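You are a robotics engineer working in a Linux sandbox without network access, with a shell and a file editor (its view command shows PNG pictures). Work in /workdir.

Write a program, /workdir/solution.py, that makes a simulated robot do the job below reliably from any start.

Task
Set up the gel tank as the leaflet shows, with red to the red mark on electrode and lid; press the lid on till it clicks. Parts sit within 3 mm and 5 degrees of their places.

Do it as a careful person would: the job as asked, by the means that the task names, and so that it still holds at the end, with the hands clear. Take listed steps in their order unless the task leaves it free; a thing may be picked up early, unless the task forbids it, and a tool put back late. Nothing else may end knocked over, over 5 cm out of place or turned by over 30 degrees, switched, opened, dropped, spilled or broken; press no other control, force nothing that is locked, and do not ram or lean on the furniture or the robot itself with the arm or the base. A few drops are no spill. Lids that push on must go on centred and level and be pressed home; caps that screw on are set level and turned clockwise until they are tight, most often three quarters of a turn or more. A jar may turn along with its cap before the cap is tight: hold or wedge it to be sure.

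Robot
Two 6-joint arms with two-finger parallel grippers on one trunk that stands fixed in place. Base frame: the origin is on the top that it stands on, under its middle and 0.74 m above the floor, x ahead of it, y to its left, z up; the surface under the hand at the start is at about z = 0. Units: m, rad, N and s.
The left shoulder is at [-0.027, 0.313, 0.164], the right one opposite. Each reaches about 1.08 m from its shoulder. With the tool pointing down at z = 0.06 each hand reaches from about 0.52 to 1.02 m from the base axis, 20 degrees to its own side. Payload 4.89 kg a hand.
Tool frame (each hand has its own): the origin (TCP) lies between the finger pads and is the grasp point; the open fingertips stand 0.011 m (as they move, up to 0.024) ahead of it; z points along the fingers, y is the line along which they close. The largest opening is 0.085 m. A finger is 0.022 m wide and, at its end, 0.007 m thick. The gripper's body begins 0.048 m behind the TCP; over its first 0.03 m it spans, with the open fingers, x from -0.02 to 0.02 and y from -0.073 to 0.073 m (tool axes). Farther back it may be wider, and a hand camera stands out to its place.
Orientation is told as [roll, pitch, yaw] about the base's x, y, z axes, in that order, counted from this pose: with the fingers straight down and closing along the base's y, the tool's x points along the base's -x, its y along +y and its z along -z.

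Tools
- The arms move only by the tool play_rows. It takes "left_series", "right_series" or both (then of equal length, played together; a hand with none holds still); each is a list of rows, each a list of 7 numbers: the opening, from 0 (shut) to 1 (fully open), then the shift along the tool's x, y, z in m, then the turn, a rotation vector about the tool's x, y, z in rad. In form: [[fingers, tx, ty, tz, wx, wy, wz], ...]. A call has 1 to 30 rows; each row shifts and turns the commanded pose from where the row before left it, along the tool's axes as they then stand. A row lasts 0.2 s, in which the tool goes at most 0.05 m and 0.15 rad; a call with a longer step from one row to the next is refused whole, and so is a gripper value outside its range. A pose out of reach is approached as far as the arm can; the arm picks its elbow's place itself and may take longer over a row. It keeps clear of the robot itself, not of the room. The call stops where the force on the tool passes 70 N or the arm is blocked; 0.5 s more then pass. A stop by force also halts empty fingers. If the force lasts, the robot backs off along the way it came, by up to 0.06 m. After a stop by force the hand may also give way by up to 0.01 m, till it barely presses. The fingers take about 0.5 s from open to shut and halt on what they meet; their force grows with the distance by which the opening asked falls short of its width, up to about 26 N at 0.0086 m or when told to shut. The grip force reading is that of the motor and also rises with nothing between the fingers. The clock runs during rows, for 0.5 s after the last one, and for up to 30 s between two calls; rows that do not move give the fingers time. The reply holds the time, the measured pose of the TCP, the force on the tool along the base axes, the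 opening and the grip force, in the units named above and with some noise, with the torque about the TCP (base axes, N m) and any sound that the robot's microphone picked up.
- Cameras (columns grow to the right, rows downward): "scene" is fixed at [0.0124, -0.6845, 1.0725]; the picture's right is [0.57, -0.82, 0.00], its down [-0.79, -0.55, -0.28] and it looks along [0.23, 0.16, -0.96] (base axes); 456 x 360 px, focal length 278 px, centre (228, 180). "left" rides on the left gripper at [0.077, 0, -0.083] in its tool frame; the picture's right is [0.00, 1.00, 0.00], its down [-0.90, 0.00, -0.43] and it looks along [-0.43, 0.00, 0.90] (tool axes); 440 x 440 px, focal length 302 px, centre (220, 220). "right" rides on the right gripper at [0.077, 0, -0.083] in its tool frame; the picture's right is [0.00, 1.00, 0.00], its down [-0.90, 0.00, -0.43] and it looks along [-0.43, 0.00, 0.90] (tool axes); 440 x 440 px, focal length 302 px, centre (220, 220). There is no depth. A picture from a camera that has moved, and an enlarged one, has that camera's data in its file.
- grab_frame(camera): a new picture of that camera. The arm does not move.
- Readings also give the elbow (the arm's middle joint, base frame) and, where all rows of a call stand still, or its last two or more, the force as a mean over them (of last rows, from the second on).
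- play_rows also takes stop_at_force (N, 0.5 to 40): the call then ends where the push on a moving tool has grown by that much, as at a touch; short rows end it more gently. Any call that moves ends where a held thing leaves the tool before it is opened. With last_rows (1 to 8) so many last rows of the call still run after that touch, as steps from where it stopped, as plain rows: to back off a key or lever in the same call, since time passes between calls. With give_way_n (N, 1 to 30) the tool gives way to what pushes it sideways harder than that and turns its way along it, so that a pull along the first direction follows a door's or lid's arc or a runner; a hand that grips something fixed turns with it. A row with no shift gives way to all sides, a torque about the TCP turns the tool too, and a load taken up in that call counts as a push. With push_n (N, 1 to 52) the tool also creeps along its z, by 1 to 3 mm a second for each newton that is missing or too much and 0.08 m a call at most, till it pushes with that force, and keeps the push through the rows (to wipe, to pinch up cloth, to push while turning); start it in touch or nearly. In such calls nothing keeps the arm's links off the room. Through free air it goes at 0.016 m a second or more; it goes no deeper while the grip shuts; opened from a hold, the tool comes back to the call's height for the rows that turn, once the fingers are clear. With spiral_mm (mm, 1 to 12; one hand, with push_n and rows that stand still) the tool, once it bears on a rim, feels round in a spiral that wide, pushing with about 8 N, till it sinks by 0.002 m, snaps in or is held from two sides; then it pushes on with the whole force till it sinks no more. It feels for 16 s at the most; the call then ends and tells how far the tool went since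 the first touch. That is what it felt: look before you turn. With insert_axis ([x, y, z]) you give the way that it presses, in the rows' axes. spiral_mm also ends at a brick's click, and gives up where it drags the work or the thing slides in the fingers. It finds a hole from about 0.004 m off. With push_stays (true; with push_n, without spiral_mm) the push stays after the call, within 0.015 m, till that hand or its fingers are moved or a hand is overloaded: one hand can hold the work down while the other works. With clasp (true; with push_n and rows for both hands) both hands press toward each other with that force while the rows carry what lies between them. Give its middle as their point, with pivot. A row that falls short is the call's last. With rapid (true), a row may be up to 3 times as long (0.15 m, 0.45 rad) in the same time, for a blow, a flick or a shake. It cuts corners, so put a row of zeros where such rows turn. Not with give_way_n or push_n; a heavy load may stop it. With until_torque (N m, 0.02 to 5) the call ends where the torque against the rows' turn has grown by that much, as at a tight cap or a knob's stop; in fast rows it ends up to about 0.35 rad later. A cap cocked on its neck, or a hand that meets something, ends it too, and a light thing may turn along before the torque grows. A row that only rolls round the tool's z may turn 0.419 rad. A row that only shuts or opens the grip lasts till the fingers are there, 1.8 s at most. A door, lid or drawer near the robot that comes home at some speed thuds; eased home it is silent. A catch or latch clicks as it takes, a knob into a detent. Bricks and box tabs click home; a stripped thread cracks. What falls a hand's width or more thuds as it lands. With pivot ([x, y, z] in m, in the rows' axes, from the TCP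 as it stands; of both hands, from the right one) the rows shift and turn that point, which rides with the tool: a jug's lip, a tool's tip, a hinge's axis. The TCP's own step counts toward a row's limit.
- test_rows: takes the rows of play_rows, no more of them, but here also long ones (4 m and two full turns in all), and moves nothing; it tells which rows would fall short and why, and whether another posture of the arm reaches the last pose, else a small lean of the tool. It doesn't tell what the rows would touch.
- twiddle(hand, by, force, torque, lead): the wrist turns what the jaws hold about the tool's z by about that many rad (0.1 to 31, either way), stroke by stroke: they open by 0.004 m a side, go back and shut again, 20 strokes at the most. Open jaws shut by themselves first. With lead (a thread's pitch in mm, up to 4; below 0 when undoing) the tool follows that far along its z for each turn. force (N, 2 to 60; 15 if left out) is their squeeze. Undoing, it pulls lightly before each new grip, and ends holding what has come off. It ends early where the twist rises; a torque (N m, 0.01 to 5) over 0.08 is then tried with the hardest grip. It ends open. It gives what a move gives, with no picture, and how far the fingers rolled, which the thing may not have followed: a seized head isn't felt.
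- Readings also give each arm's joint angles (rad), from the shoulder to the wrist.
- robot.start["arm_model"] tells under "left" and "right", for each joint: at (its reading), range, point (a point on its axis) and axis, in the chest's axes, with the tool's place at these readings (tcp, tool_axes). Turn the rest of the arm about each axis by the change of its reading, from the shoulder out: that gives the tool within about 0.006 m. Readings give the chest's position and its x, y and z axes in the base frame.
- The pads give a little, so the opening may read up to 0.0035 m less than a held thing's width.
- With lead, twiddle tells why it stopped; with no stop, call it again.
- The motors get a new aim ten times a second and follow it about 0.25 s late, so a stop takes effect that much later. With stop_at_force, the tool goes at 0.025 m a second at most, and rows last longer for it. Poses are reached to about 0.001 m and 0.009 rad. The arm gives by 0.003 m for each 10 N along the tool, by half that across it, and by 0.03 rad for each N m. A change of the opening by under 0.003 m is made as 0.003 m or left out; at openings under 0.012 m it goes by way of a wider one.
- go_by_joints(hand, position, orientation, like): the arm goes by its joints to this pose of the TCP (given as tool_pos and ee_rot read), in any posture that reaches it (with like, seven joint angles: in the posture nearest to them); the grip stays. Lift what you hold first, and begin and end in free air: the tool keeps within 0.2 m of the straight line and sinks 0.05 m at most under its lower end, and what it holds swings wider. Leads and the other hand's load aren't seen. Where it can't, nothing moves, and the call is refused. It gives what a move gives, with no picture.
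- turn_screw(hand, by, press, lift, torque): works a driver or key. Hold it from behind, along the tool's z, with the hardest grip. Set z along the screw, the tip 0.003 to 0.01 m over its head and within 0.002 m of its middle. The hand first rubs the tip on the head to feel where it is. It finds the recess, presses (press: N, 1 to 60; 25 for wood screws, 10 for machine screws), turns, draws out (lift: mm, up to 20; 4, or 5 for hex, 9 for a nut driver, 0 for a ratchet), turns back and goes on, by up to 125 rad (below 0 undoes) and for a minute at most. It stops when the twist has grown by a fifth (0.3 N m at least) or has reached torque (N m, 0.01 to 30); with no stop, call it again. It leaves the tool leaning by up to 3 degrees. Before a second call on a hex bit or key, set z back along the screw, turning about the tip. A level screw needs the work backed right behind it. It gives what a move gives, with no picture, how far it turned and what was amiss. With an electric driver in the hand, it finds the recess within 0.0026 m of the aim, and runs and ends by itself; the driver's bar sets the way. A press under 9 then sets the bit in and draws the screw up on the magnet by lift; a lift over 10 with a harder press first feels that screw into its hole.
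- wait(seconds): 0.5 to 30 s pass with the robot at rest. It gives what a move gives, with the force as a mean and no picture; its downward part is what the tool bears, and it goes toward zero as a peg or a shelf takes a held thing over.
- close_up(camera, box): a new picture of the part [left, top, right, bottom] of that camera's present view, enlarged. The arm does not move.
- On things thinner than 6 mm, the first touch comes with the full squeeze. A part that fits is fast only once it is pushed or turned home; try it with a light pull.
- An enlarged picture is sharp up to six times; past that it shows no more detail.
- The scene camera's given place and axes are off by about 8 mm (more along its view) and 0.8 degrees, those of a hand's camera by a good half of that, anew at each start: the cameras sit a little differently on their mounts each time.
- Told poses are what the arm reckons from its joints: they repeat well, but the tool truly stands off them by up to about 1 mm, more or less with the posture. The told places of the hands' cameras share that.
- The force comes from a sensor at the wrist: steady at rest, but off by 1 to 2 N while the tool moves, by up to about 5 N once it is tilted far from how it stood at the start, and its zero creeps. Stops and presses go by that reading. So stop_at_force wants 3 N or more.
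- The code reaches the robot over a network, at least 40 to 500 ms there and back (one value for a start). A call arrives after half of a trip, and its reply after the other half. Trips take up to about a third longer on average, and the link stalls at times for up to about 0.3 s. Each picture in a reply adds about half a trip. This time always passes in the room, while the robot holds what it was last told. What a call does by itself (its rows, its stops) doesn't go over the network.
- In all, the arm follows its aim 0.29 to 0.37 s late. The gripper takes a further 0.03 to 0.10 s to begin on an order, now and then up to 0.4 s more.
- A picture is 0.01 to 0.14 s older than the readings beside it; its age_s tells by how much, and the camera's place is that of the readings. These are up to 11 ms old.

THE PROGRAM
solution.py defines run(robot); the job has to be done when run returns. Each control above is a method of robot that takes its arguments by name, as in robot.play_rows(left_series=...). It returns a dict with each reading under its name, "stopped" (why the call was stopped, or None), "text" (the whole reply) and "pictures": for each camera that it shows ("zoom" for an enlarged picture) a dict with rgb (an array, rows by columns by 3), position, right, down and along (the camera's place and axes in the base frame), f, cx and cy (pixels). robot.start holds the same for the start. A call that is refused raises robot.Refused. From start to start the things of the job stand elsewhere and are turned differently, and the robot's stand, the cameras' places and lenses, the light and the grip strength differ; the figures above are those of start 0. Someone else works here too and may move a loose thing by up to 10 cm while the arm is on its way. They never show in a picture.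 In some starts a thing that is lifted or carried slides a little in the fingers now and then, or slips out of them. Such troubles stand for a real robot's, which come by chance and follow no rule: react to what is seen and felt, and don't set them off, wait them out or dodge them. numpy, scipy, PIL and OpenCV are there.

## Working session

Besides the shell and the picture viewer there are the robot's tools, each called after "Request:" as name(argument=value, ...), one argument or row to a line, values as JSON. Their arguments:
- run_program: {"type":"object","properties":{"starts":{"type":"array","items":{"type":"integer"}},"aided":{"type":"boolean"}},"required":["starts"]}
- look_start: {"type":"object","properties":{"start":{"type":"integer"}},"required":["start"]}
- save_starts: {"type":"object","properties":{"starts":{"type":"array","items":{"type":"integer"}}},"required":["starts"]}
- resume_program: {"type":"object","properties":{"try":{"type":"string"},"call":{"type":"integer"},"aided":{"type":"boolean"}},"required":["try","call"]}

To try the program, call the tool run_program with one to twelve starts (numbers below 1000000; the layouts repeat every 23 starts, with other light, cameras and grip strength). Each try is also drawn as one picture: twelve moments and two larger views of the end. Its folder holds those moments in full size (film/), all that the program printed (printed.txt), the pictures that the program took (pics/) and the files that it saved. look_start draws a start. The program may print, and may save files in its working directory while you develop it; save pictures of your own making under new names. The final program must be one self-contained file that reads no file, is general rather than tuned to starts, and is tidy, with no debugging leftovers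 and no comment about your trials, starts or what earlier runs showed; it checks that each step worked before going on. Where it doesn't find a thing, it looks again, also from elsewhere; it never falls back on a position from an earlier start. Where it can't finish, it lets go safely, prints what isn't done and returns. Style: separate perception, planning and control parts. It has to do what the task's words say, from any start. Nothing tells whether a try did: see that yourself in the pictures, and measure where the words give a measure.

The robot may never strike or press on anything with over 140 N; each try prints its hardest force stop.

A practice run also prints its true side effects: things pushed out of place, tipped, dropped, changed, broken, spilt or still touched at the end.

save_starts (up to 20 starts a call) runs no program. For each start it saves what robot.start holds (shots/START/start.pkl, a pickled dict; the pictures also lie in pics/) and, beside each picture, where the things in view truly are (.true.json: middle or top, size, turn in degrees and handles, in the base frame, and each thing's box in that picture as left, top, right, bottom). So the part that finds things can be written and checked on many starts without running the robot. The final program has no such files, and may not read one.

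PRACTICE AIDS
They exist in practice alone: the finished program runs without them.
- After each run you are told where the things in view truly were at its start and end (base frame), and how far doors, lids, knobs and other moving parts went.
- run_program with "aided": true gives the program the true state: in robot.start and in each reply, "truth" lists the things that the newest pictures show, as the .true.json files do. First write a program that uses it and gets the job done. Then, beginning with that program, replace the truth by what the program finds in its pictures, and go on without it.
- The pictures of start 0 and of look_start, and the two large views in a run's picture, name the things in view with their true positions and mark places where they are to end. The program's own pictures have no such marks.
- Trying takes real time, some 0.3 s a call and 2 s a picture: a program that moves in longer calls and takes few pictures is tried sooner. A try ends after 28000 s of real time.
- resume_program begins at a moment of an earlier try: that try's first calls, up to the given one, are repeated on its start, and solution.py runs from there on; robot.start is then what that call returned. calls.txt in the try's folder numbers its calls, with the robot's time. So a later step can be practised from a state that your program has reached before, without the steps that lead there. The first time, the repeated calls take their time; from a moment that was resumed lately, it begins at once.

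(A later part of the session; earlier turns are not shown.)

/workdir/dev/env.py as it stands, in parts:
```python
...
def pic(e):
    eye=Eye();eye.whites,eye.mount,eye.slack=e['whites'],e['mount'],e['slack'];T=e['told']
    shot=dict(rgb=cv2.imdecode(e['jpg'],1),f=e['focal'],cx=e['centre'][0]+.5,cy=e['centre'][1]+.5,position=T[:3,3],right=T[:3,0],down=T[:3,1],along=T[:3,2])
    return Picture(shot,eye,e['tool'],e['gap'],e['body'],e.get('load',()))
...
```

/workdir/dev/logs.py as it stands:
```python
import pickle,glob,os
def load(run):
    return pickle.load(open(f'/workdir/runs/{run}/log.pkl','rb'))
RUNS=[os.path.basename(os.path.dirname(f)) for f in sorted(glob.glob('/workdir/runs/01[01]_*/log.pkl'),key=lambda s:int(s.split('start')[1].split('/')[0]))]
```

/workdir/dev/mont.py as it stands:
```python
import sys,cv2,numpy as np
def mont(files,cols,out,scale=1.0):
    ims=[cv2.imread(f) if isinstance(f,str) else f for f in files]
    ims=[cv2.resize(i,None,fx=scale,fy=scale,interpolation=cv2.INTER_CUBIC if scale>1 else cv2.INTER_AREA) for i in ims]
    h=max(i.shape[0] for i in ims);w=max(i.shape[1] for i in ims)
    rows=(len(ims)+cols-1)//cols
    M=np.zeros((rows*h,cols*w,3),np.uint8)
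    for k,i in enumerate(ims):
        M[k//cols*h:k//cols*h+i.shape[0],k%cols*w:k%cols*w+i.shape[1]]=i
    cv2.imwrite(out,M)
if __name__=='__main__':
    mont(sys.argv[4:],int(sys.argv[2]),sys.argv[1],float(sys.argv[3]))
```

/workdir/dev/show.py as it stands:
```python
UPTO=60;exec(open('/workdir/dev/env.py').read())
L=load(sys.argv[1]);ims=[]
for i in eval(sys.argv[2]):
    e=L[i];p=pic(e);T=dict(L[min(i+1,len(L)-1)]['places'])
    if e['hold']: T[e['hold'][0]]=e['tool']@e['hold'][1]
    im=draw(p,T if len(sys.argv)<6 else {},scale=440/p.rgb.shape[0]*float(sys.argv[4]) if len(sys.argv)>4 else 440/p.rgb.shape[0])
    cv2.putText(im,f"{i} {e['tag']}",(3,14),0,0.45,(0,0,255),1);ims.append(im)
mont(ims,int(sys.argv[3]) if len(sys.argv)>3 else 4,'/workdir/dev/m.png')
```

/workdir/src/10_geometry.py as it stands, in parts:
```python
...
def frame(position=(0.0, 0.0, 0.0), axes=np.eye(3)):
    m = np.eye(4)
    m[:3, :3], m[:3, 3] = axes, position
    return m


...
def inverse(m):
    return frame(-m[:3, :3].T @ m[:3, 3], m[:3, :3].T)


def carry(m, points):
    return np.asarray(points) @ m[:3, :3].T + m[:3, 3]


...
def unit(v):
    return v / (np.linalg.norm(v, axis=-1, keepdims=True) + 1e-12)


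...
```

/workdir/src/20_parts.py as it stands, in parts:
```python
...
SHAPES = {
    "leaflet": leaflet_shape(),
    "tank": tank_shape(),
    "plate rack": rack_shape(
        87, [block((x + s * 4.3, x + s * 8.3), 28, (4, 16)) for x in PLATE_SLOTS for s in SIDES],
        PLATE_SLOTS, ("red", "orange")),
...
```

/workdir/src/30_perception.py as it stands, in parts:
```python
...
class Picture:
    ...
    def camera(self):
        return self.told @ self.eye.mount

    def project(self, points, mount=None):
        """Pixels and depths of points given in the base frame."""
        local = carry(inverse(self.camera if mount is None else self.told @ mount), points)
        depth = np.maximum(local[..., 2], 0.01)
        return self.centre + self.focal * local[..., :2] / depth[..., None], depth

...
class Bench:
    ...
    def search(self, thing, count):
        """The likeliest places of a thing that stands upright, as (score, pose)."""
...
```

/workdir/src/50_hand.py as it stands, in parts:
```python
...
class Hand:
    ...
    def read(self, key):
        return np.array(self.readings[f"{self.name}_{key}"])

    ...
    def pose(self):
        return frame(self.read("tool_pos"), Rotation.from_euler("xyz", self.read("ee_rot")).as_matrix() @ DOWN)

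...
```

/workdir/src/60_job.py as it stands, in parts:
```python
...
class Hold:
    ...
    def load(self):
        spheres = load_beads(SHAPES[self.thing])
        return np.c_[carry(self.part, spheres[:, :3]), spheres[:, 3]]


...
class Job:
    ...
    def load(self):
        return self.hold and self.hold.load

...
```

```bash
cd /workdir && sed -n '/FORCED DROP/,+30p' runs/016_start13/trace.txt | cut -c1-160; echo; sed -n '/402.3/,+25p' runs/016_start19/trace.txt | cut -c1-160; echo;  sed -n '/416.2  NOT SEATED/,+90p' runs/016_start12/trace.txt | cut -c1-160
```

```text
 404.0   FORCED DROP yellow comb 0 of 9 [ 230.  -760.3  149.5]
 407.4   !! Setback the yellow comb slipped out of the fingers
 407.4  > put_back #207
 407.4  > search_for yellow comb #207
 409.9   pic 55 look
 413.1   pic 56 look
 413.1   > hunt yellow comb #211
 413.1    accept yellow comb 0.70/99 moved 64.2mm 120.5deg err [-1.2 -4.9 -0.2] yaw 11.0/-180.0 tilt 91.5/90
 413.1    = True
 417.1   pic 57 look
 419.9   pic 58 look
 423.0   pic 59 look
 423.0   accept yellow comb 0.63/124 moved 1.3mm 0.7deg err [-1.  -4.6 -1.4] yaw 38.2/-180.0 tilt 91.1/90
 423.0  NOT SEATED yellow comb [-261.3   66.5  -47.8]
 423.0  > plan yellow comb #217
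 432.0   pic 60 roam
 434.4   pic 61 roam
 434.4   !! Setback the yellow comb can't be reached
 434.4  > put_back #221
 434.4  > search_for yellow comb #221
 444.5   pic 62 look
 448.0   pic 63 look
 448.0   > hunt yellow comb #225
 448.0    accept yellow comb 0.82/67 moved 45.5mm 174.3deg err [0.1 0.6 0.8] yaw -8.2/-180.0 tilt 94.6/90
 448.0    = True
 452.9   pic 64 look
 455.6   pic 65 look
 458.5   pic 66 look
 458.5   REJECT yellow comb 0.42/99 moved 0.9mm 1.2deg err [-0.   0.4  0.5] yaw -11.9/-180.0 tilt 93.5/90
 461.3   pic 67 look
 461.3   > hunt yellow comb #233

 402.3  > insert #205
 402.3     #206 play_rows STOP stopped in row 15 (left hand): the held thing left the tool; the commanded pose is now the measured one thud F [1.  0.6 0. ] gap 
 405.9   !! Setback the purple comb slipped out of the fingers
 405.9  > put_back #206
 405.9  > search_for purple comb #206
 409.3   pic 52 look
 411.9   pic 53 look
 411.9   > hunt purple comb #210
 411.9    accept purple comb 0.76/90 moved 47.5mm 134.3deg err [ 0.1 -1.8  1.5] yaw -41.0/-122.0 tilt 88.8/90
 411.9    = True
 416.0   pic 54 look
 418.3   pic 55 look
 421.2   pic 56 look
 421.2   accept purple comb 0.78/112 moved 1.5mm 5.1deg err [ 0.1 -1.5 -0.3] yaw -47.5/-122.0 tilt 89.5/90
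 421.2  NOT SEATED purple comb [ -3.7   1.2 -21.3]
 421.2  > plan purple comb #216
 430.9   pic 57 roam
 433.1   pic 58 roam
 433.1   !! Setback the purple comb can't be reached
 433.1  > put_back #220
 433.1  > search_for purple comb #220
 443.9   pic 59 look
 446.5   pic 60 look
 446.5   > hunt purple comb #224
 446.5    accept purple comb 0.82/138 moved 66.3mm 178.5deg err [11.6 17.7 -0.5] yaw 91.9/-122.0 tilt 88.5/90
 446.5    = True

 416.2  NOT SEATED yellow comb [-135.3 -119.9  -52.7]
 416.2  > plan yellow comb #209
 416.2   = direct True pinch 1 merit -0.013 drop 0.004 tilt 61/30 tip [ 8.   0.  34.5]
 416.2  > take yellow comb #209
 425.9   pic 54 take
 425.9   accept yellow comb 0.86/77 moved 1.7mm 0.0deg err [-2.  -1.2 -1.3] yaw 27.2/21.0 tilt 90.6/90
 432.6   > feel_for_bench #215
 432.6      #216 play_rows STOP stopped in row 3 (left hand): the force on the tool changed by as much as was asked; the commanded pose now li  F [-0.1  0.  -0.
 438.1  > insert #219
 442.1   pic 55 hover
 442.1   pic 56 hover
 442.1   in hand yellow comb 0.76/126 shift [0.2 1.  0.6] [ 0.  -0.2  0. ] err [-0.3 -0.6 -0.8] yaw 141.9/-38.0 tilt 0.1/1
 443.9   accept tank 0.80/135 moved 2.5mm 0.1deg err [-2.7  0.7 -0.1] yaw 142.1/142.0 tilt 0.0/0
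 443.9   > lower #223
 444.9      #225 play_rows STOP stopped in row 17 (left hand): the force on the tool changed by as much as was asked; the commanded pose now l  F [0.  0.2 1. ] 
 449.0    = height 7.3
 453.2  pic 57 install
 453.2  accept yellow comb 0.56/75 moved 5.8mm 0.3deg err [-0.6 -1.6  0.6] yaw 141.8/-38.0 tilt 0.1/50
 453.2  NOT SEATED yellow comb [-1.1 -0.5  5.7]
 453.2  > plan yellow comb #229
 453.2   = direct True pinch 0 merit 0.070 drop 0.0 tilt 0/0 tip [ 0. -0. 29.]
 453.2  > take yellow comb #229
 459.1   pic 58 take
 459.1   REJECT yellow comb 0.12/47 moved 0.9mm 0.3deg err [ 0.3 -1.3  0.6] yaw 142.1/-38.0 tilt 0.1/50
 459.1   !! Setback the yellow comb is not where it was
 459.1  > put_back #231
 459.1  > search_for yellow comb #231
 462.0   pic 59 look
 464.6   pic 60 look
 464.6   > hunt yellow comb #235
 464.6    accept yellow comb 0.73/164 moved 21.1mm 179.8deg err [-1.8 -1.  -0. ] yaw -38.0/-38.0 tilt 54.4/50
 464.6    = True
 468.6   pic 61 look
 471.1   pic 62 look
 474.0   pic 63 look
 474.0   accept yellow comb 0.76/223 moved 2.3mm 4.5deg err [-0.8 -0.9  0.1] yaw -38.0/-38.0 tilt 49.9/50
 474.0  NOT SEATED yellow comb [-0.5 -0.9  5.3]
 474.0  > plan yellow comb #241
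 474.0   = direct True pinch 0 merit 0.033 drop 0.0 tilt 50/0 tip [ 0.   0.  36.5]
 474.0  > take yellow comb #241
 479.5   pic 64 take
 479.5   accept yellow comb 0.97/47 moved 0.5mm 0.1deg err [-0.7 -0.3  0.1] yaw -37.9/-38.0 tilt 49.9/50
 480.8     #245 play_rows STOP stopped in row 11 (left hand): the force on the tool changed by as much as was asked; the commanded pose now l  F [ 1.2 -0.8  1.8
 485.4   !! Setback the hand did not get down to the yellow comb
 485.4  > put_back #246
 485.4  > search_for yellow comb #246
 488.3   pic 65 look
 491.0   pic 66 look
 491.0   > hunt yellow comb #250
 491.0    accept yellow comb 0.70/164 moved 3.1mm 5.5deg err [-2.3 -0.8 -0. ] yaw -38.1/-38.0 tilt 55.5/49
 491.0    = True
 495.0   pic 67 look
 497.5   pic 68 look
 500.4   pic 69 look
 500.4   accept yellow comb 0.76/223 moved 2.8mm 5.3deg err [-1.  -0.7  0. ] yaw -37.7/-38.0 tilt 50.2/49
 500.4  NOT SEATED yellow comb [-0.2 -0.9  5.2]
 500.4  > plan yellow comb #256
 500.4   = direct True pinch 0 merit 0.032 drop 0.0 tilt 50/0 tip [ 0.  0. 38.]
 500.4  > take yellow comb #256
 508.2   pic 70 take
 508.2   accept yellow comb 0.92/47 moved 0.6mm 0.8deg err [-1.7 -0.7  0. ] yaw -38.5/-38.0 tilt 50.2/49
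 509.5     #260 play_rows STOP stopped in row 11 (left hand): the force on the tool changed by as much as was asked; the commanded pose now l  F [1.5 0.3 0.6] g
 514.2   !! Setback the hand did not get down to the yellow comb
 514.2  > put_back #261
 514.2  > search_for yellow comb #261
 516.9   pic 71 look
 519.5   pic 72 look
 519.5   > hunt yellow comb #265
 519.5    accept yellow comb 0.68/164 moved 0.4mm 2.3deg err [-0.5 -0.8 -0.3] yaw -38.1/-38.0 tilt 52.3/49
 519.5    = True
 523.3   pic 73 look
 525.7   pic 74 look
 528.4   pic 75 look
 528.4   accept yellow comb 0.75/251 moved 1.0mm 1.7deg err [-0.7 -1.5  0.4] yaw -38.5/-38.0 tilt 50.6/49
 528.4  NOT SEATED yellow comb [-0.1  0.2  5.6]
 528.4  > plan yellow comb #271
 528.4   = direct True pinch 0 merit 0.025 drop 0.0 tilt 51/7 tip [  0. -14.  42.]
 528.4  > take yellow comb #271
 539.3   pic 76 take
 539.3   accept yellow comb 0.96/47 moved 1.6mm 0.4deg err [-0.4  0.2  0.4] yaw -38.1/-38.0 tilt 50.6/49
 540.7     #276 play_rows STOP stopped in row 10 (left hand): the force on the tool changed by as much as was asked; the commanded pose now l  F [1.  0.6 0. ] g
 545.3   !! Setback the hand did not get down to the yellow comb
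 545.3  > put_back #277
 545.3  > search_for yellow comb #277
 548.0   pic 77 look
 550.7   pic 78 look
 550.7   > hunt yellow comb #281
 550.7    accept yellow comb 0.67/162 moved 2.8mm 4.3deg err [-1.3 -0.6 -0.3] yaw -40.7/-38.0 tilt 54.6/48
 550.7    = True
 554.5   pic 79 look
 556.8   pic 80 look
```

```bash
cd /workdir && export OMP_NUM_THREADS=1 OPENBLAS_NUM_THREADS=1 && cat dev/env.py && python3 dev/show.py 016_start11 "[41,44,45,46,47,50]" 3 1.1 && cp dev/m.png dev/m1.png && python3 dev/show.py 016_start13 "[57,58,59]" 3 1.1 x && cp dev/m.png dev/m2.png && python3 dev/show.py 016_start19 "[54,55,56]" 3 1.1 x && cp dev/m.png dev/m3.png;  python3 dev/show.py 016_start12 "[55,56,57,58,61,64]" 3 1.1 x && cp dev/m.png dev/m4.png
```

```text
import sys,time,pickle,glob;sys.path.insert(0,'/workdir/dev')
from logs import *
from mont import mont
for f in sorted(glob.glob('/workdir/src/*.py')):
    if int(f.split('/')[-1][:2])<=UPTO: exec(compile(open(f).read(),f,'exec'))
np.set_printoptions(precision=2,suppress=True,linewidth=220)
NAMES={'gel tank':'tank','gel carrier':'carrier','black electrode plate':'black electrode','red electrode plate':'red electrode','purple well comb':'purple comb','yellow well comb':'yellow comb','green well comb':'green comb','safety lid':'lid','gel tank leaflet':'leaflet'}
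ST0=pickle.load(open('/workdir/shots/0/start.pkl','rb'));ARMS={h:Arm(h,ST0) for h in('left','right')}
def toolof(r,h): return frame(r[h+'_tool_pos'],Rotation.from_euler('xyz',r[h+'_ee_rot']).as_matrix()@DOWN)
def picture(e,eye):
    r=e['readings'];h=e['cam'];o='left' if h=='right' else 'right'
    b=ARMS[h].body(np.delete(r[h+'_joint angles'],2),.085);c=ARMS[o].body(np.delete(r[o+'_joint angles'],2),.085)
    B=join(b['foot'],b['upper'],*c.values())
    return Picture(e['pic'],eye,toolof(r,h),r[h+'_finger_gap'],(B[0][0],B[1]))
def draw(p,things,outl=None,scale=1):
    im=p.rgb[...,::-1].copy();im[p.blind]=im[p.blind]//2+np.uint8([60,0,0])
    im=cv2.resize(im,None,fx=scale,fy=scale,interpolation=cv2.INTER_CUBIC)
    for t,pose in things.items():
        o=trace(p,SHAPES[t],pose,{k:v for k,v in things.items() if k!=t},.001)
        if o is None: continue
        v,m=agreement(o.steps,o.weights,1.5*o.blur)
        for q,w in zip(o.pixels,v):
            cv2.circle(im,tuple((((q+.5)*scale-.5)*16).round().astype(int)),12,(0,255,0) if w>.5 else (0,255,255) if w>.2 else (0,0,255),-1,cv2.LINE_AA,4)
    return im
def err(a,b,sym=False):
    d=inverse(b)@a;y=np.degrees(yaw_of(d))
    if sym: y=(y+90)%180-90
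    return np.r_[d[:3,3]*1e3,y]
def pic(e):
    eye=Eye();eye.whites,eye.mount,eye.slack=e['whites'],e['mount'],e['slack'];T=e['told']
    shot=dict(rgb=cv2.imdecode(e['jpg'],1),f=e['focal'],cx=e['centre'][0]+.5,cy=e['centre'][1]+.5,position=T[:3,3],right=T[:3,0],down=T[:3,1],along=T[:3,2])
    return Picture(shot,eye,e['tool'],e['gap'],e['body'],e.get('load',()))
def scene_of(e):
    s=Scene();s.eye=pic(e).eye;s.places.update(e['places']);s.seated=list(e['seated']);return s
```

View /workdir/dev/m1.png

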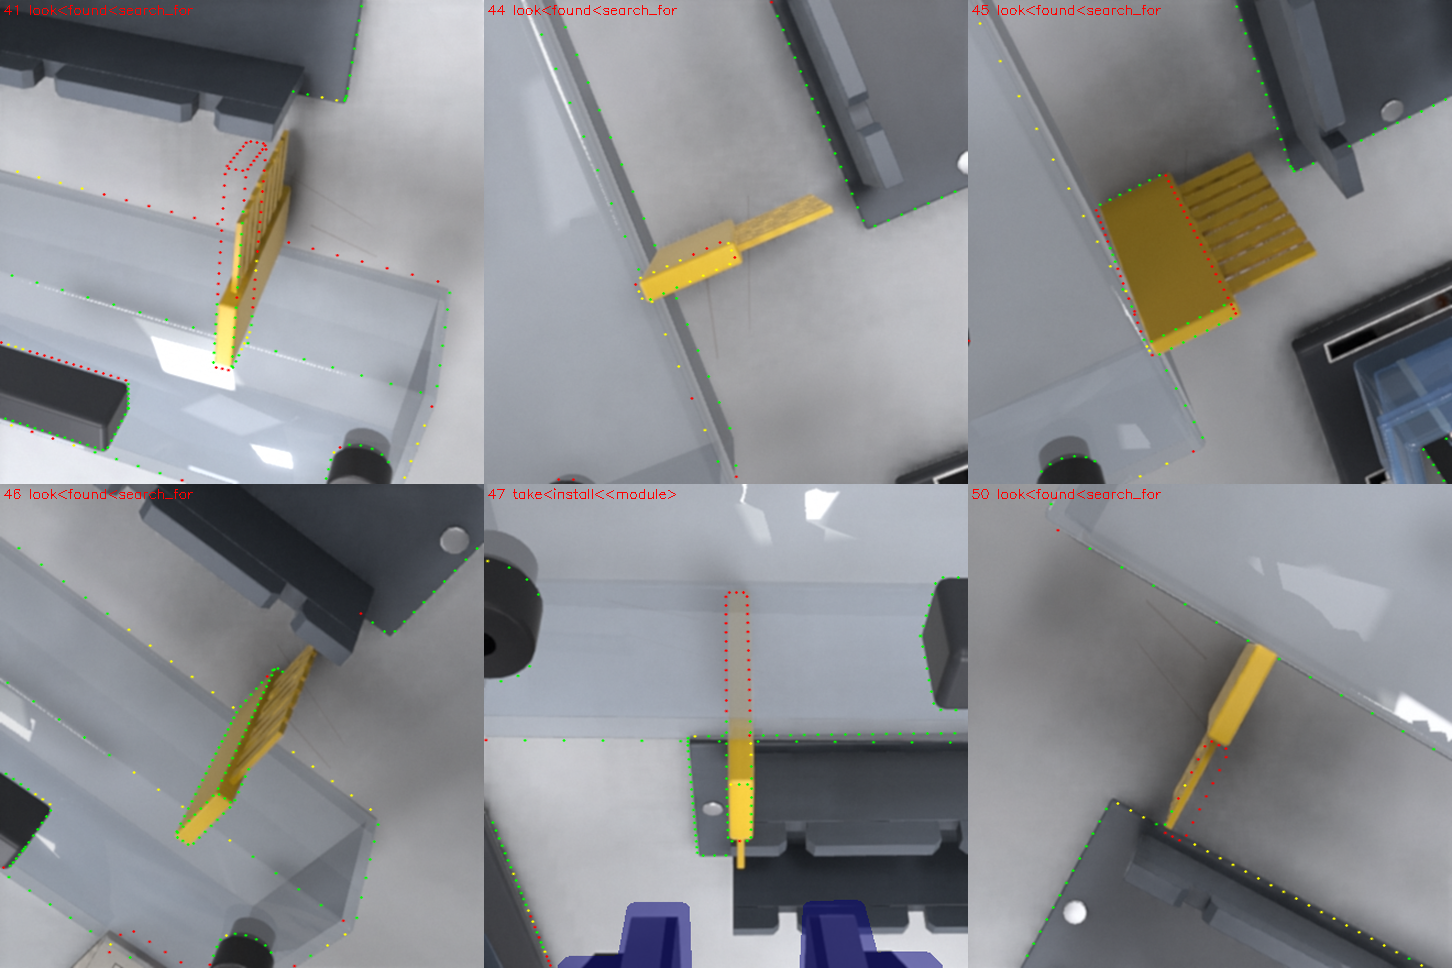

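View /workdir/dev/m2.png

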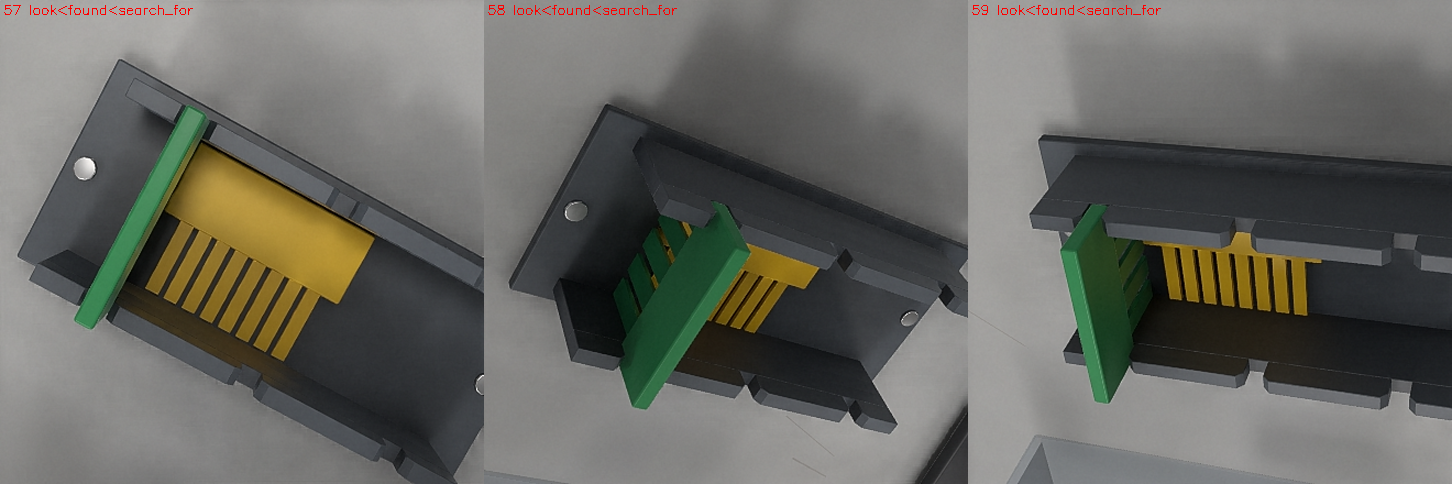

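View /workdir/dev/m3.png

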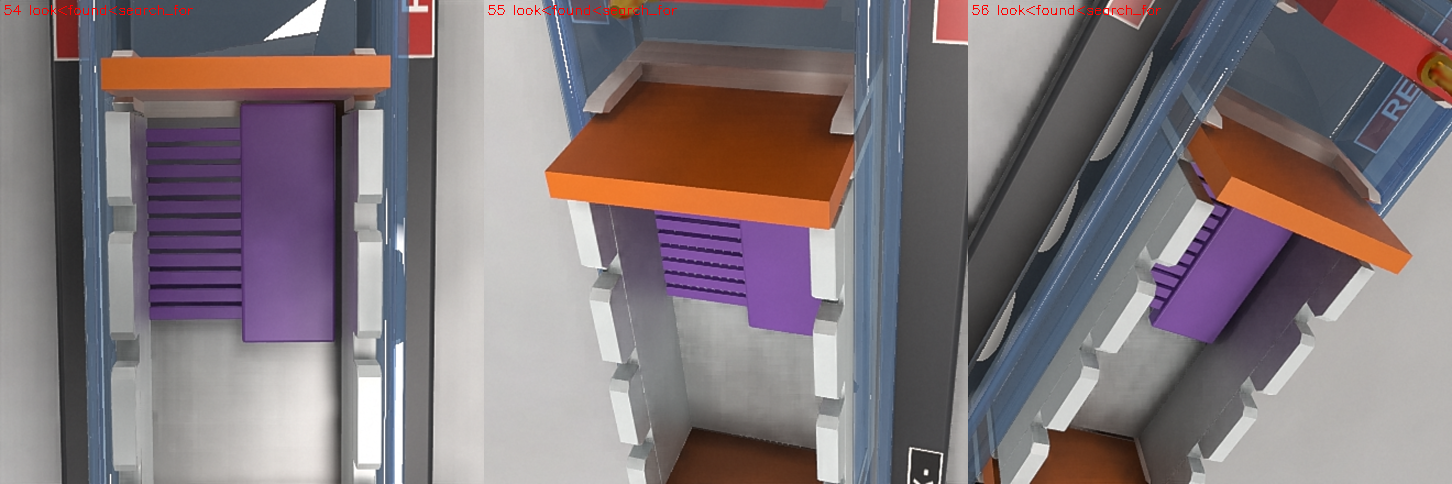

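View /workdir/dev/m4.png

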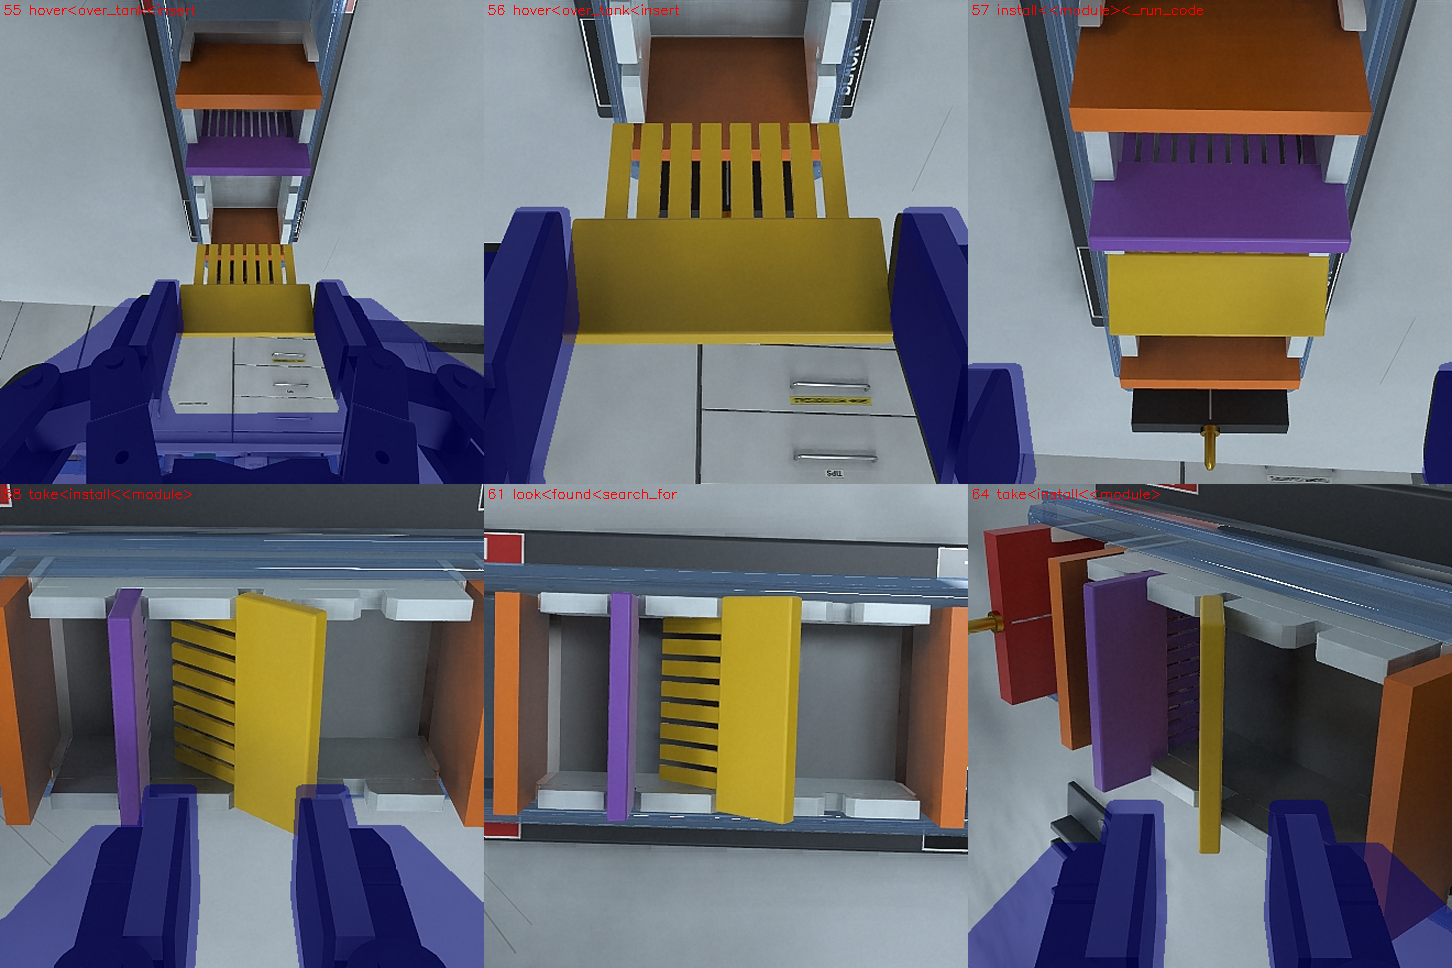

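```bash
cd /workdir && export OMP_NUM_THREADS=1 OPENBLAS_NUM_THREADS=1 && sed -n '243,247p' runs/016_start12/calls.txt | cut -c1-300; cat dev/t8.py; cat > dev/t11.py <<'E'
UPTO=60;exec(open('/workdir/dev/env.py').read())
L=load('016_start12')
for i in (64,70,76):
    e=L[i];P=L[i+1]['places'];tool=e['tool']@frame((0,0,.05))
    print(i,e['gap'])
    for t,p in P.items():
        if t in('leaflet','lid') or 'rack' in t: continue
        for box in SHAPES[t].solids:
            g=np.array(list(itertools.product(*[np.linspace(-1,1,max(2,int(h/.001))) for h in box[1]])))*box[1]+box[0]
            q=carry(inverse(tool)@p,g)*1e3
            m=(abs(q[:,0])<20)&(q[:,2]<26)
            if m.any():
                q=q[m]; half=e['gap']*500
                w=np.interp(q[:,2],[-70,-58,-13.7,8.3,24],[60,half/2+50,half+21,half+14,half+7])
                k=np.argmin(abs(q[:,1])-w)
                if abs(q[k,1])-w[k]<12: print('  ',t,q[k].round(1),(abs(q[k,1])-w[k]).round(1))
E
python3 dev/t11.py
```

```text
243 479.6 s close_up
244 480.8 s play_rows
245 483.6 s play_rows
246 485.4 s play_rows
247 488.3 s play_rows
# offline: planner on parts that lie on the bench, in scenes logged by real runs
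UPTO=60;exec(open('/workdir/dev/env.py').read())
class R: pass
def put(h,q):
    h.readings=dict(h.readings);h.readings[h.name+'_joint angles']=np.insert(q,2,0);h.aim=h.arm.tools(q)[0]
def world(run,thing):
    L=load(run);i=int(run.split('start')[1]);r=R();r.start=pickle.load(open(f'/workdir/shots/{i}/start.pkl','rb'));job=Job(r)
    put(job.idle,job.idle.arm.drawn_up(job.idle.posture))
    e=[e for e in L if e['tag'].startswith('take')][0];job.places.update(e['places']);put(job.hand,job.hand.arm.postures(e['tool'])[0])
    for t in SEATS:
        if t==thing: break
        job.places[t]=seat_of(t,job.places['tank'])
    return job
def describe(thing,pose,m):
    if not m: return 'NONE'
    sh=SHAPES[thing];tl=lambda T:np.degrees(np.arccos(-(T@m.grasp)[2,2].clip(-1,1)))
    return '#%d m%.0f d%.0f t%.0f/%.0f'%(sh.pinches.index(m.pinch),m.merit*1e3,m.drop*1e3,tl(pose),tl(m.goal))
if __name__=='__main__':
  rs=np.random.default_rng(int(sys.argv[3]) if len(sys.argv)>3 else 0)
  for run in eval(sys.argv[1]):
    for thing in eval(sys.argv[2]):
        job=world(run,thing);pl=job.planner;P=job.places;sh=SHAPES[thing];out=[]
        a,b=P[thing][:3,3],P['tank'][:3,3]
        for k in range(3):
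            t0=time.time();c=pl.stopovers(thing,a+(b-a)*rs.uniform(0,1),lambda p:np.ones(len(p),bool));c=[p for p in c if abs(p[2,2])<.5];pose=c[rs.integers(8)];P[thing]=pose
            m=pl.move_to_seat(thing,pose);s=describe(thing,pose,m)
            if not m:
                m=pl.move_to_stopover(thing,pose,lambda p:np.linalg.norm(p[:,:2]-pose[:2,3],axis=1)<.3);s='VIA '+describe(thing,pose,m)
                if m: s+=' -> '+describe(thing,m.goal,pl.move_to_seat(thing,m.goal))
            out.append(s+' (%.0fs)'%(time.time()-t0))
        print(run,thing,' | '.join(out),flush=True)
64 0.0196
   black electrode [-19.   55.1 -37.7] 11.2
   black electrode [ -3.6  44.8 -48.8] -5.0
   second gate [19.8 28.5 -8.2] -0.6
   yellow comb [-19.5   2.2  16.9] -17.8
70 0.0192
   black electrode [ 19.1 -54.3 -36.1] 11.5
   black electrode [  3.8 -44.1 -47.3] -4.9
   second gate [-18.  -28.   -6.9] -0.4
   yellow comb [18.  -1.5 19.5] -17.2
76 0.0184
   black electrode [ 19.2  54.1 -36.4] 11.4
   black electrode [  6.6  43.6 -45.6] -4.2
   carrier [-9.1 21.4 24.9] 5.2
   carrier [-9.2 12.  24.5] -4.2
   carrier [-10.   17.1  18.3] -1.6
   second gate [18.4 27.7 -6. ] -0.0
   yellow comb [19.9  1.3 20. ] -16.7
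```

```bash
cd /workdir && export OMP_NUM_THREADS=1 OPENBLAS_NUM_THREADS=1 && sed -n '/FORCED DROP/,+8p' runs/016_start20/trace.txt | cut -c1-200; sed -n '/FORCED DROP/,+3p' runs/015_start20/trace.txt | cut -c1-200; grep -c . runs/016_start20/trace.txt; grep " pic " runs/016_start20/trace.txt | tail -12 | tr '\n' ';'; python3 dev/show.py 016_start20 "[0,1,2,-11,-10,-8,-7,-3]" 4 0.8 x
```

```text
 260.2   FORCED DROP yellow comb 6 of 12 [799.4 387.1 174.1]
 261.9     #158 play_rows   thud F [-0.2  0.9 -0.3] gap 0.02
 263.4     #159 play_rows   thud F [ 0.   0.7 -0.6] gap 0.0
 264.6   !! Setback the yellow comb slipped out of the fingers
 264.6  > put_back #159
 264.6  > search_for yellow comb #159
 266.8   pic 40 look
 269.4   pic 41 look
 269.4   > hunt yellow comb #163
 269.8   FORCED DROP yellow comb 6 of 12 [798.9 387.2 173.9]
 271.5     #162 play_rows   thud F [-0.2  1.  -0.2] gap 0.02
 274.2   !! Setback the yellow comb slipped out of the fingers
 274.2  > put_back #163
201
 266.8   pic 40 look; 269.4   pic 41 look; 272.9   pic 42 look; 276.2   pic 43 look; 281.7   pic 44 look; 285.5   pic 45 roam; 288.9   pic 46 roam; 293.9   pic 47 roam; 301.2   pic 48 roam; 315.1   pic 49 roam; 325.6   pic 50 roam; 334.4  pic 51 look;
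```

View /workdir/dev/m.png

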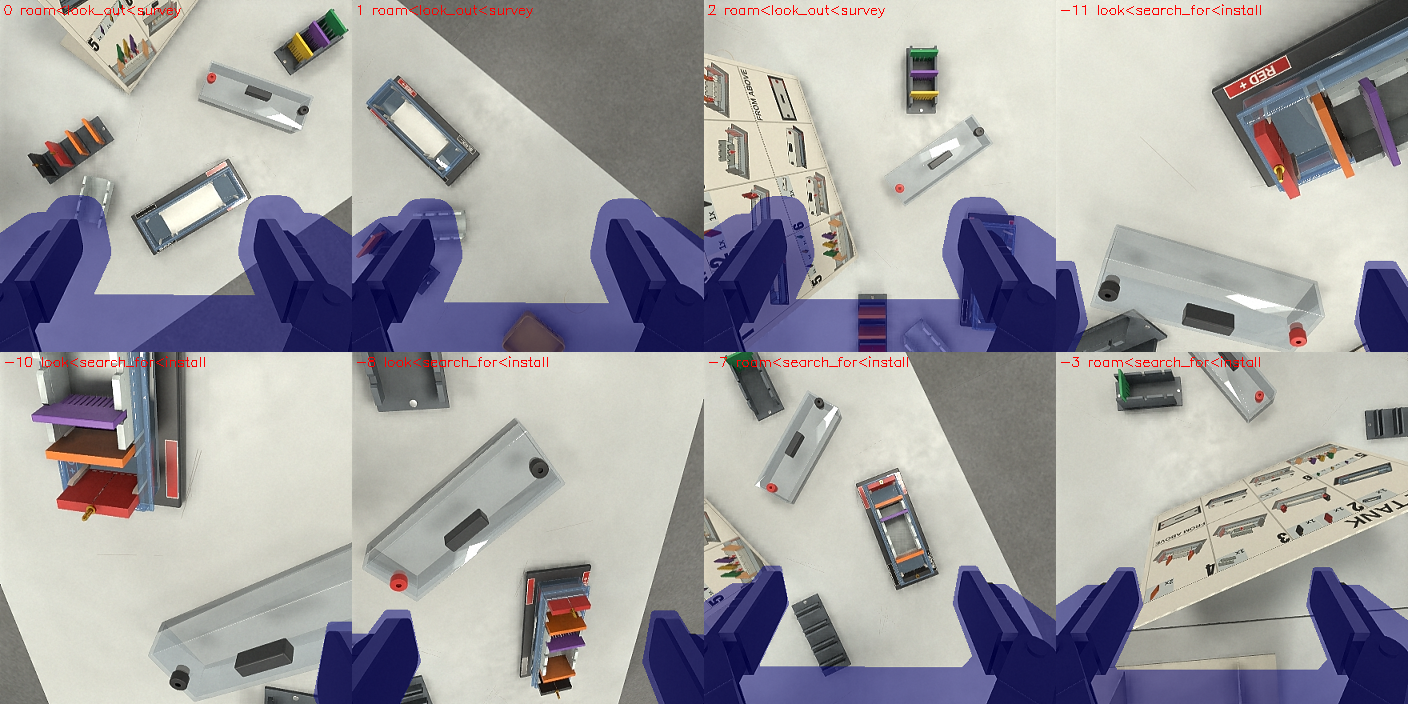

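```bash
cd /workdir && cat dev/t10.py | head -30; ls dev/*.png pics | head -40; cat dev/sub.py
```

```text
UPTO=60;exec(open('/workdir/dev/env.py').read())
ims=[]
for run in eval(sys.argv[1]):
    L=load(run);i=int(run.split('start')[1]);st=pickle.load(open(f'/workdir/shots/{i}/start.pkl','rb'))
    cam=camera_frame(st['pictures']['scene']);focus=cam[:3,3]-cam[:3,2]*cam[2,3]/cam[2,2]
    es=[e for e in L if e['tag'].startswith('roam')][:3];s=scene_of(L[3]);s.places.clear();P=[pic(x) for x in es]
    for p in P: p.eye=s.eye
    g,cell=s.upright_guesses('leaflet',P,focus,.45);F=[fit('leaflet',pose,P,flat(1.3*cell,.04),{}) for sc,pose in g[:3]]
    tr=[t for e in es for t in e['truth'] if t['name']=='gel tank leaflet'][:1]
    print(run,focus,[(t['centre'],t['yaw']) for t in tr],[('%.0f %.2f/%d'%(sc,f.support,f.count),carry(f.pose,(0,.0965,0))[:2].round(3).tolist(),round(np.degrees(yaw_of(f.pose)))) for (sc,_),f in zip(g,F)])
    for p in P:
        im=draw(p,{'leaflet':F[0].pose})
        for f,c in zip(F[1:2],[(255,0,255)]):
            for q in p.project(carry(f.pose,SHAPES['leaflet'].edges[:,:3]))[0]: cv2.circle(im,tuple(q.clip(-999,999).astype(int)),1,c,-1)
        ims.append(im)
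mont(ims,3,'/workdir/dev/m.png')
dev/m.png
dev/m1.png
dev/m2.png
dev/m3.png
dev/m4.png

pics:
def sub(path, old, new, count=1):
    path='/workdir/src/'+path
    s=open(path).read()
    assert s.count(old)>=1, (path, old)
    assert count!=1 or s.count(old)==1, ('many', path, old)
    open(path,'w').write(s.replace(old,new))
```

```bash
cd /workdir && export OMP_NUM_THREADS=1 OPENBLAS_NUM_THREADS=1 && ls runs/001_start*/ runs/002_start*/ 2>/dev/null | head -30; ls runs | head -20; cat > dev/t12.py <<'E'
UPTO=60;exec(open('/workdir/dev/env.py').read())
best=[]
for run in ['016_start1','016_start20','016_start12','016_start21','016_start7','016_start13','016_start14','016_start17']:
    L=load(run);pose=L[-1]['places']['leaflet']
    u,v=np.meshgrid(np.linspace(-.21,.21,1050),np.linspace(1,0,760))
    pts=carry(pose,np.dstack([u,v*.155,v*.265]))
    for i,e in enumerate(L[:25]):
        p=pic(e);px,d=p.project(pts)
        ok=((px>0)&(px<439)).all(-1);n=pose[:3,:3]@unit(np.array([0,-.265,.155]))
        c=unit(p.camera[:3,3]-pts.mean((0,1)))@n
        best.append((ok.mean()**3*c*p.focal/d.mean(),cv2.remap(p.rgb,px.astype(np.float32),None,cv2.INTER_CUBIC)))
best.sort(key=lambda x:-x[0]);cv2.imwrite('dev/m.png',best[0][1][...,::-1])
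E
python3 dev/t12.py
```

```text
runs/002_start1/:
pics
002_start1
004_start1
005_start1
006_start1
008_start1
009_start1
009_start6
010_start1
010_start6
011_start0
011_start10
011_start11
011_start12
011_start13
011_start2
011_start3
011_start4
011_start5
011_start7
011_start8
```

View /workdir/dev/m.png

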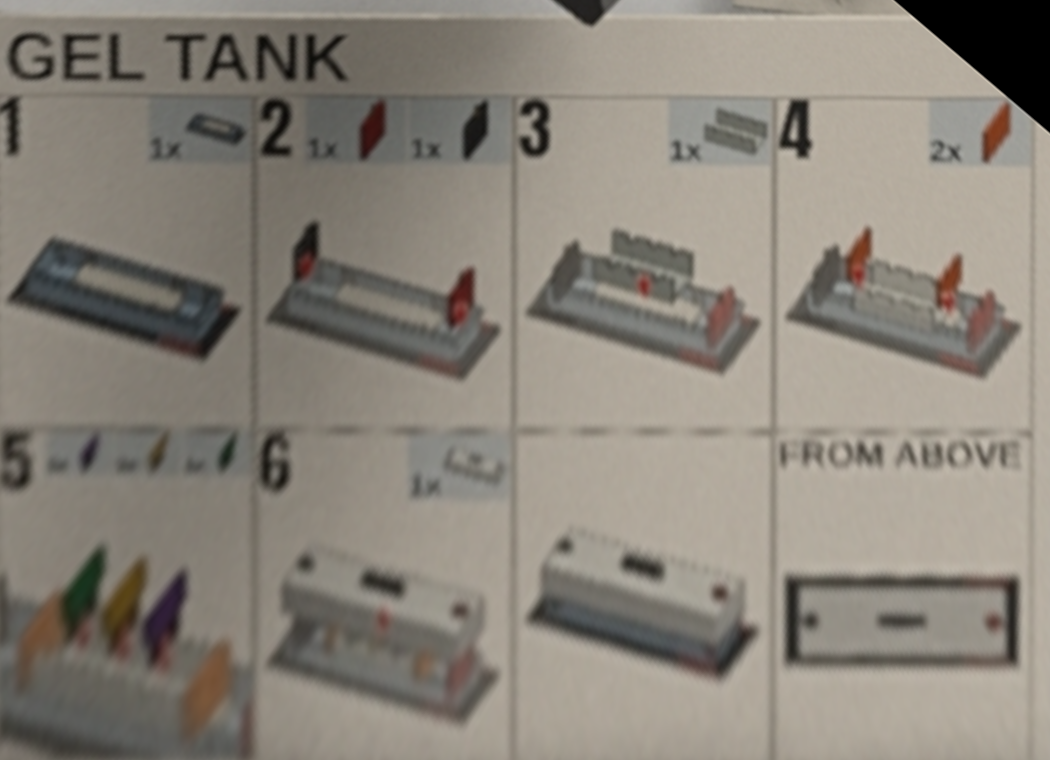

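```bash
cd /workdir && export OMP_NUM_THREADS=1 OPENBLAS_NUM_THREADS=1 && cat runs/01[456]_*/trace.txt | grep "accept tank.*moved" | python3 -c "
import sys,re,numpy as np
R=[]
for l in sys.stdin:
    m=re.search(r'tank (\S+)/(\d+) moved (\S+)mm (\S+)deg err \[(.*?)\]',l)
    if m: R.append([float(m[1]),int(m[2]),float(m[3]),float(m[4])]+[float(x) for x in m[5].split()])
R=np.array(R);e=np.hypot(R[:,4],R[:,5]);print(len(R));q=[50,75,90,95,99,100]
print('err',np.percentile(e,q).round(1));print('moved',np.percentile(R[:,2],q));print(R[np.argsort(-e)[:8]])
"; cat runs/01[456]_*/trace.txt | grep "= height" | awk '{print $4}' | sort -n | awk '{a[int($1+20.5)-20]++} END{for(k in a) print k, a[k]}' | sort -n | tr '\n' ';'
```

```text
315
err [1.5 1.9 2.2 2.4 2.7 3.1]
moved [0.5   0.8   1.2   1.6   2.486 3.6  ]
[[ 8.60e-01  1.17e+02  1.60e+00  1.00e-01 -3.00e-01 -3.10e+00 -4.00e-01]
 [ 7.80e-01  9.40e+01  1.40e+00  0.00e+00 -2.00e-01 -2.90e+00 -2.00e-01]
 [ 8.00e-01  1.35e+02  2.50e+00  1.00e-01 -2.70e+00  7.00e-01 -1.00e-01]
 [ 9.10e-01  1.07e+02  1.30e+00  2.00e-01  2.70e+00 -3.00e-01  4.00e-01]
 [ 6.20e-01  5.00e+01  2.70e+00  8.00e-01 -2.20e+00  1.50e+00  9.00e-01]
 [ 8.90e-01  1.11e+02  2.10e+00  4.00e-01 -7.00e-01 -2.50e+00 -1.00e-01]
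 [ 8.80e-01  1.12e+02  3.60e+00  0.00e+00  1.90e+00 -1.60e+00 -9.00e-01]
 [ 9.00e-01  5.70e+01  6.00e-01  1.00e-01  9.00e-01 -2.30e+00  8.00e-01]]
-2 1;-1 33;0 173;1 96;2 20;3 4;4 1;5 2;6 9;7 1;10 1;13 1;19 2;20 2;21 3;22 3;31 1;36 1;
```

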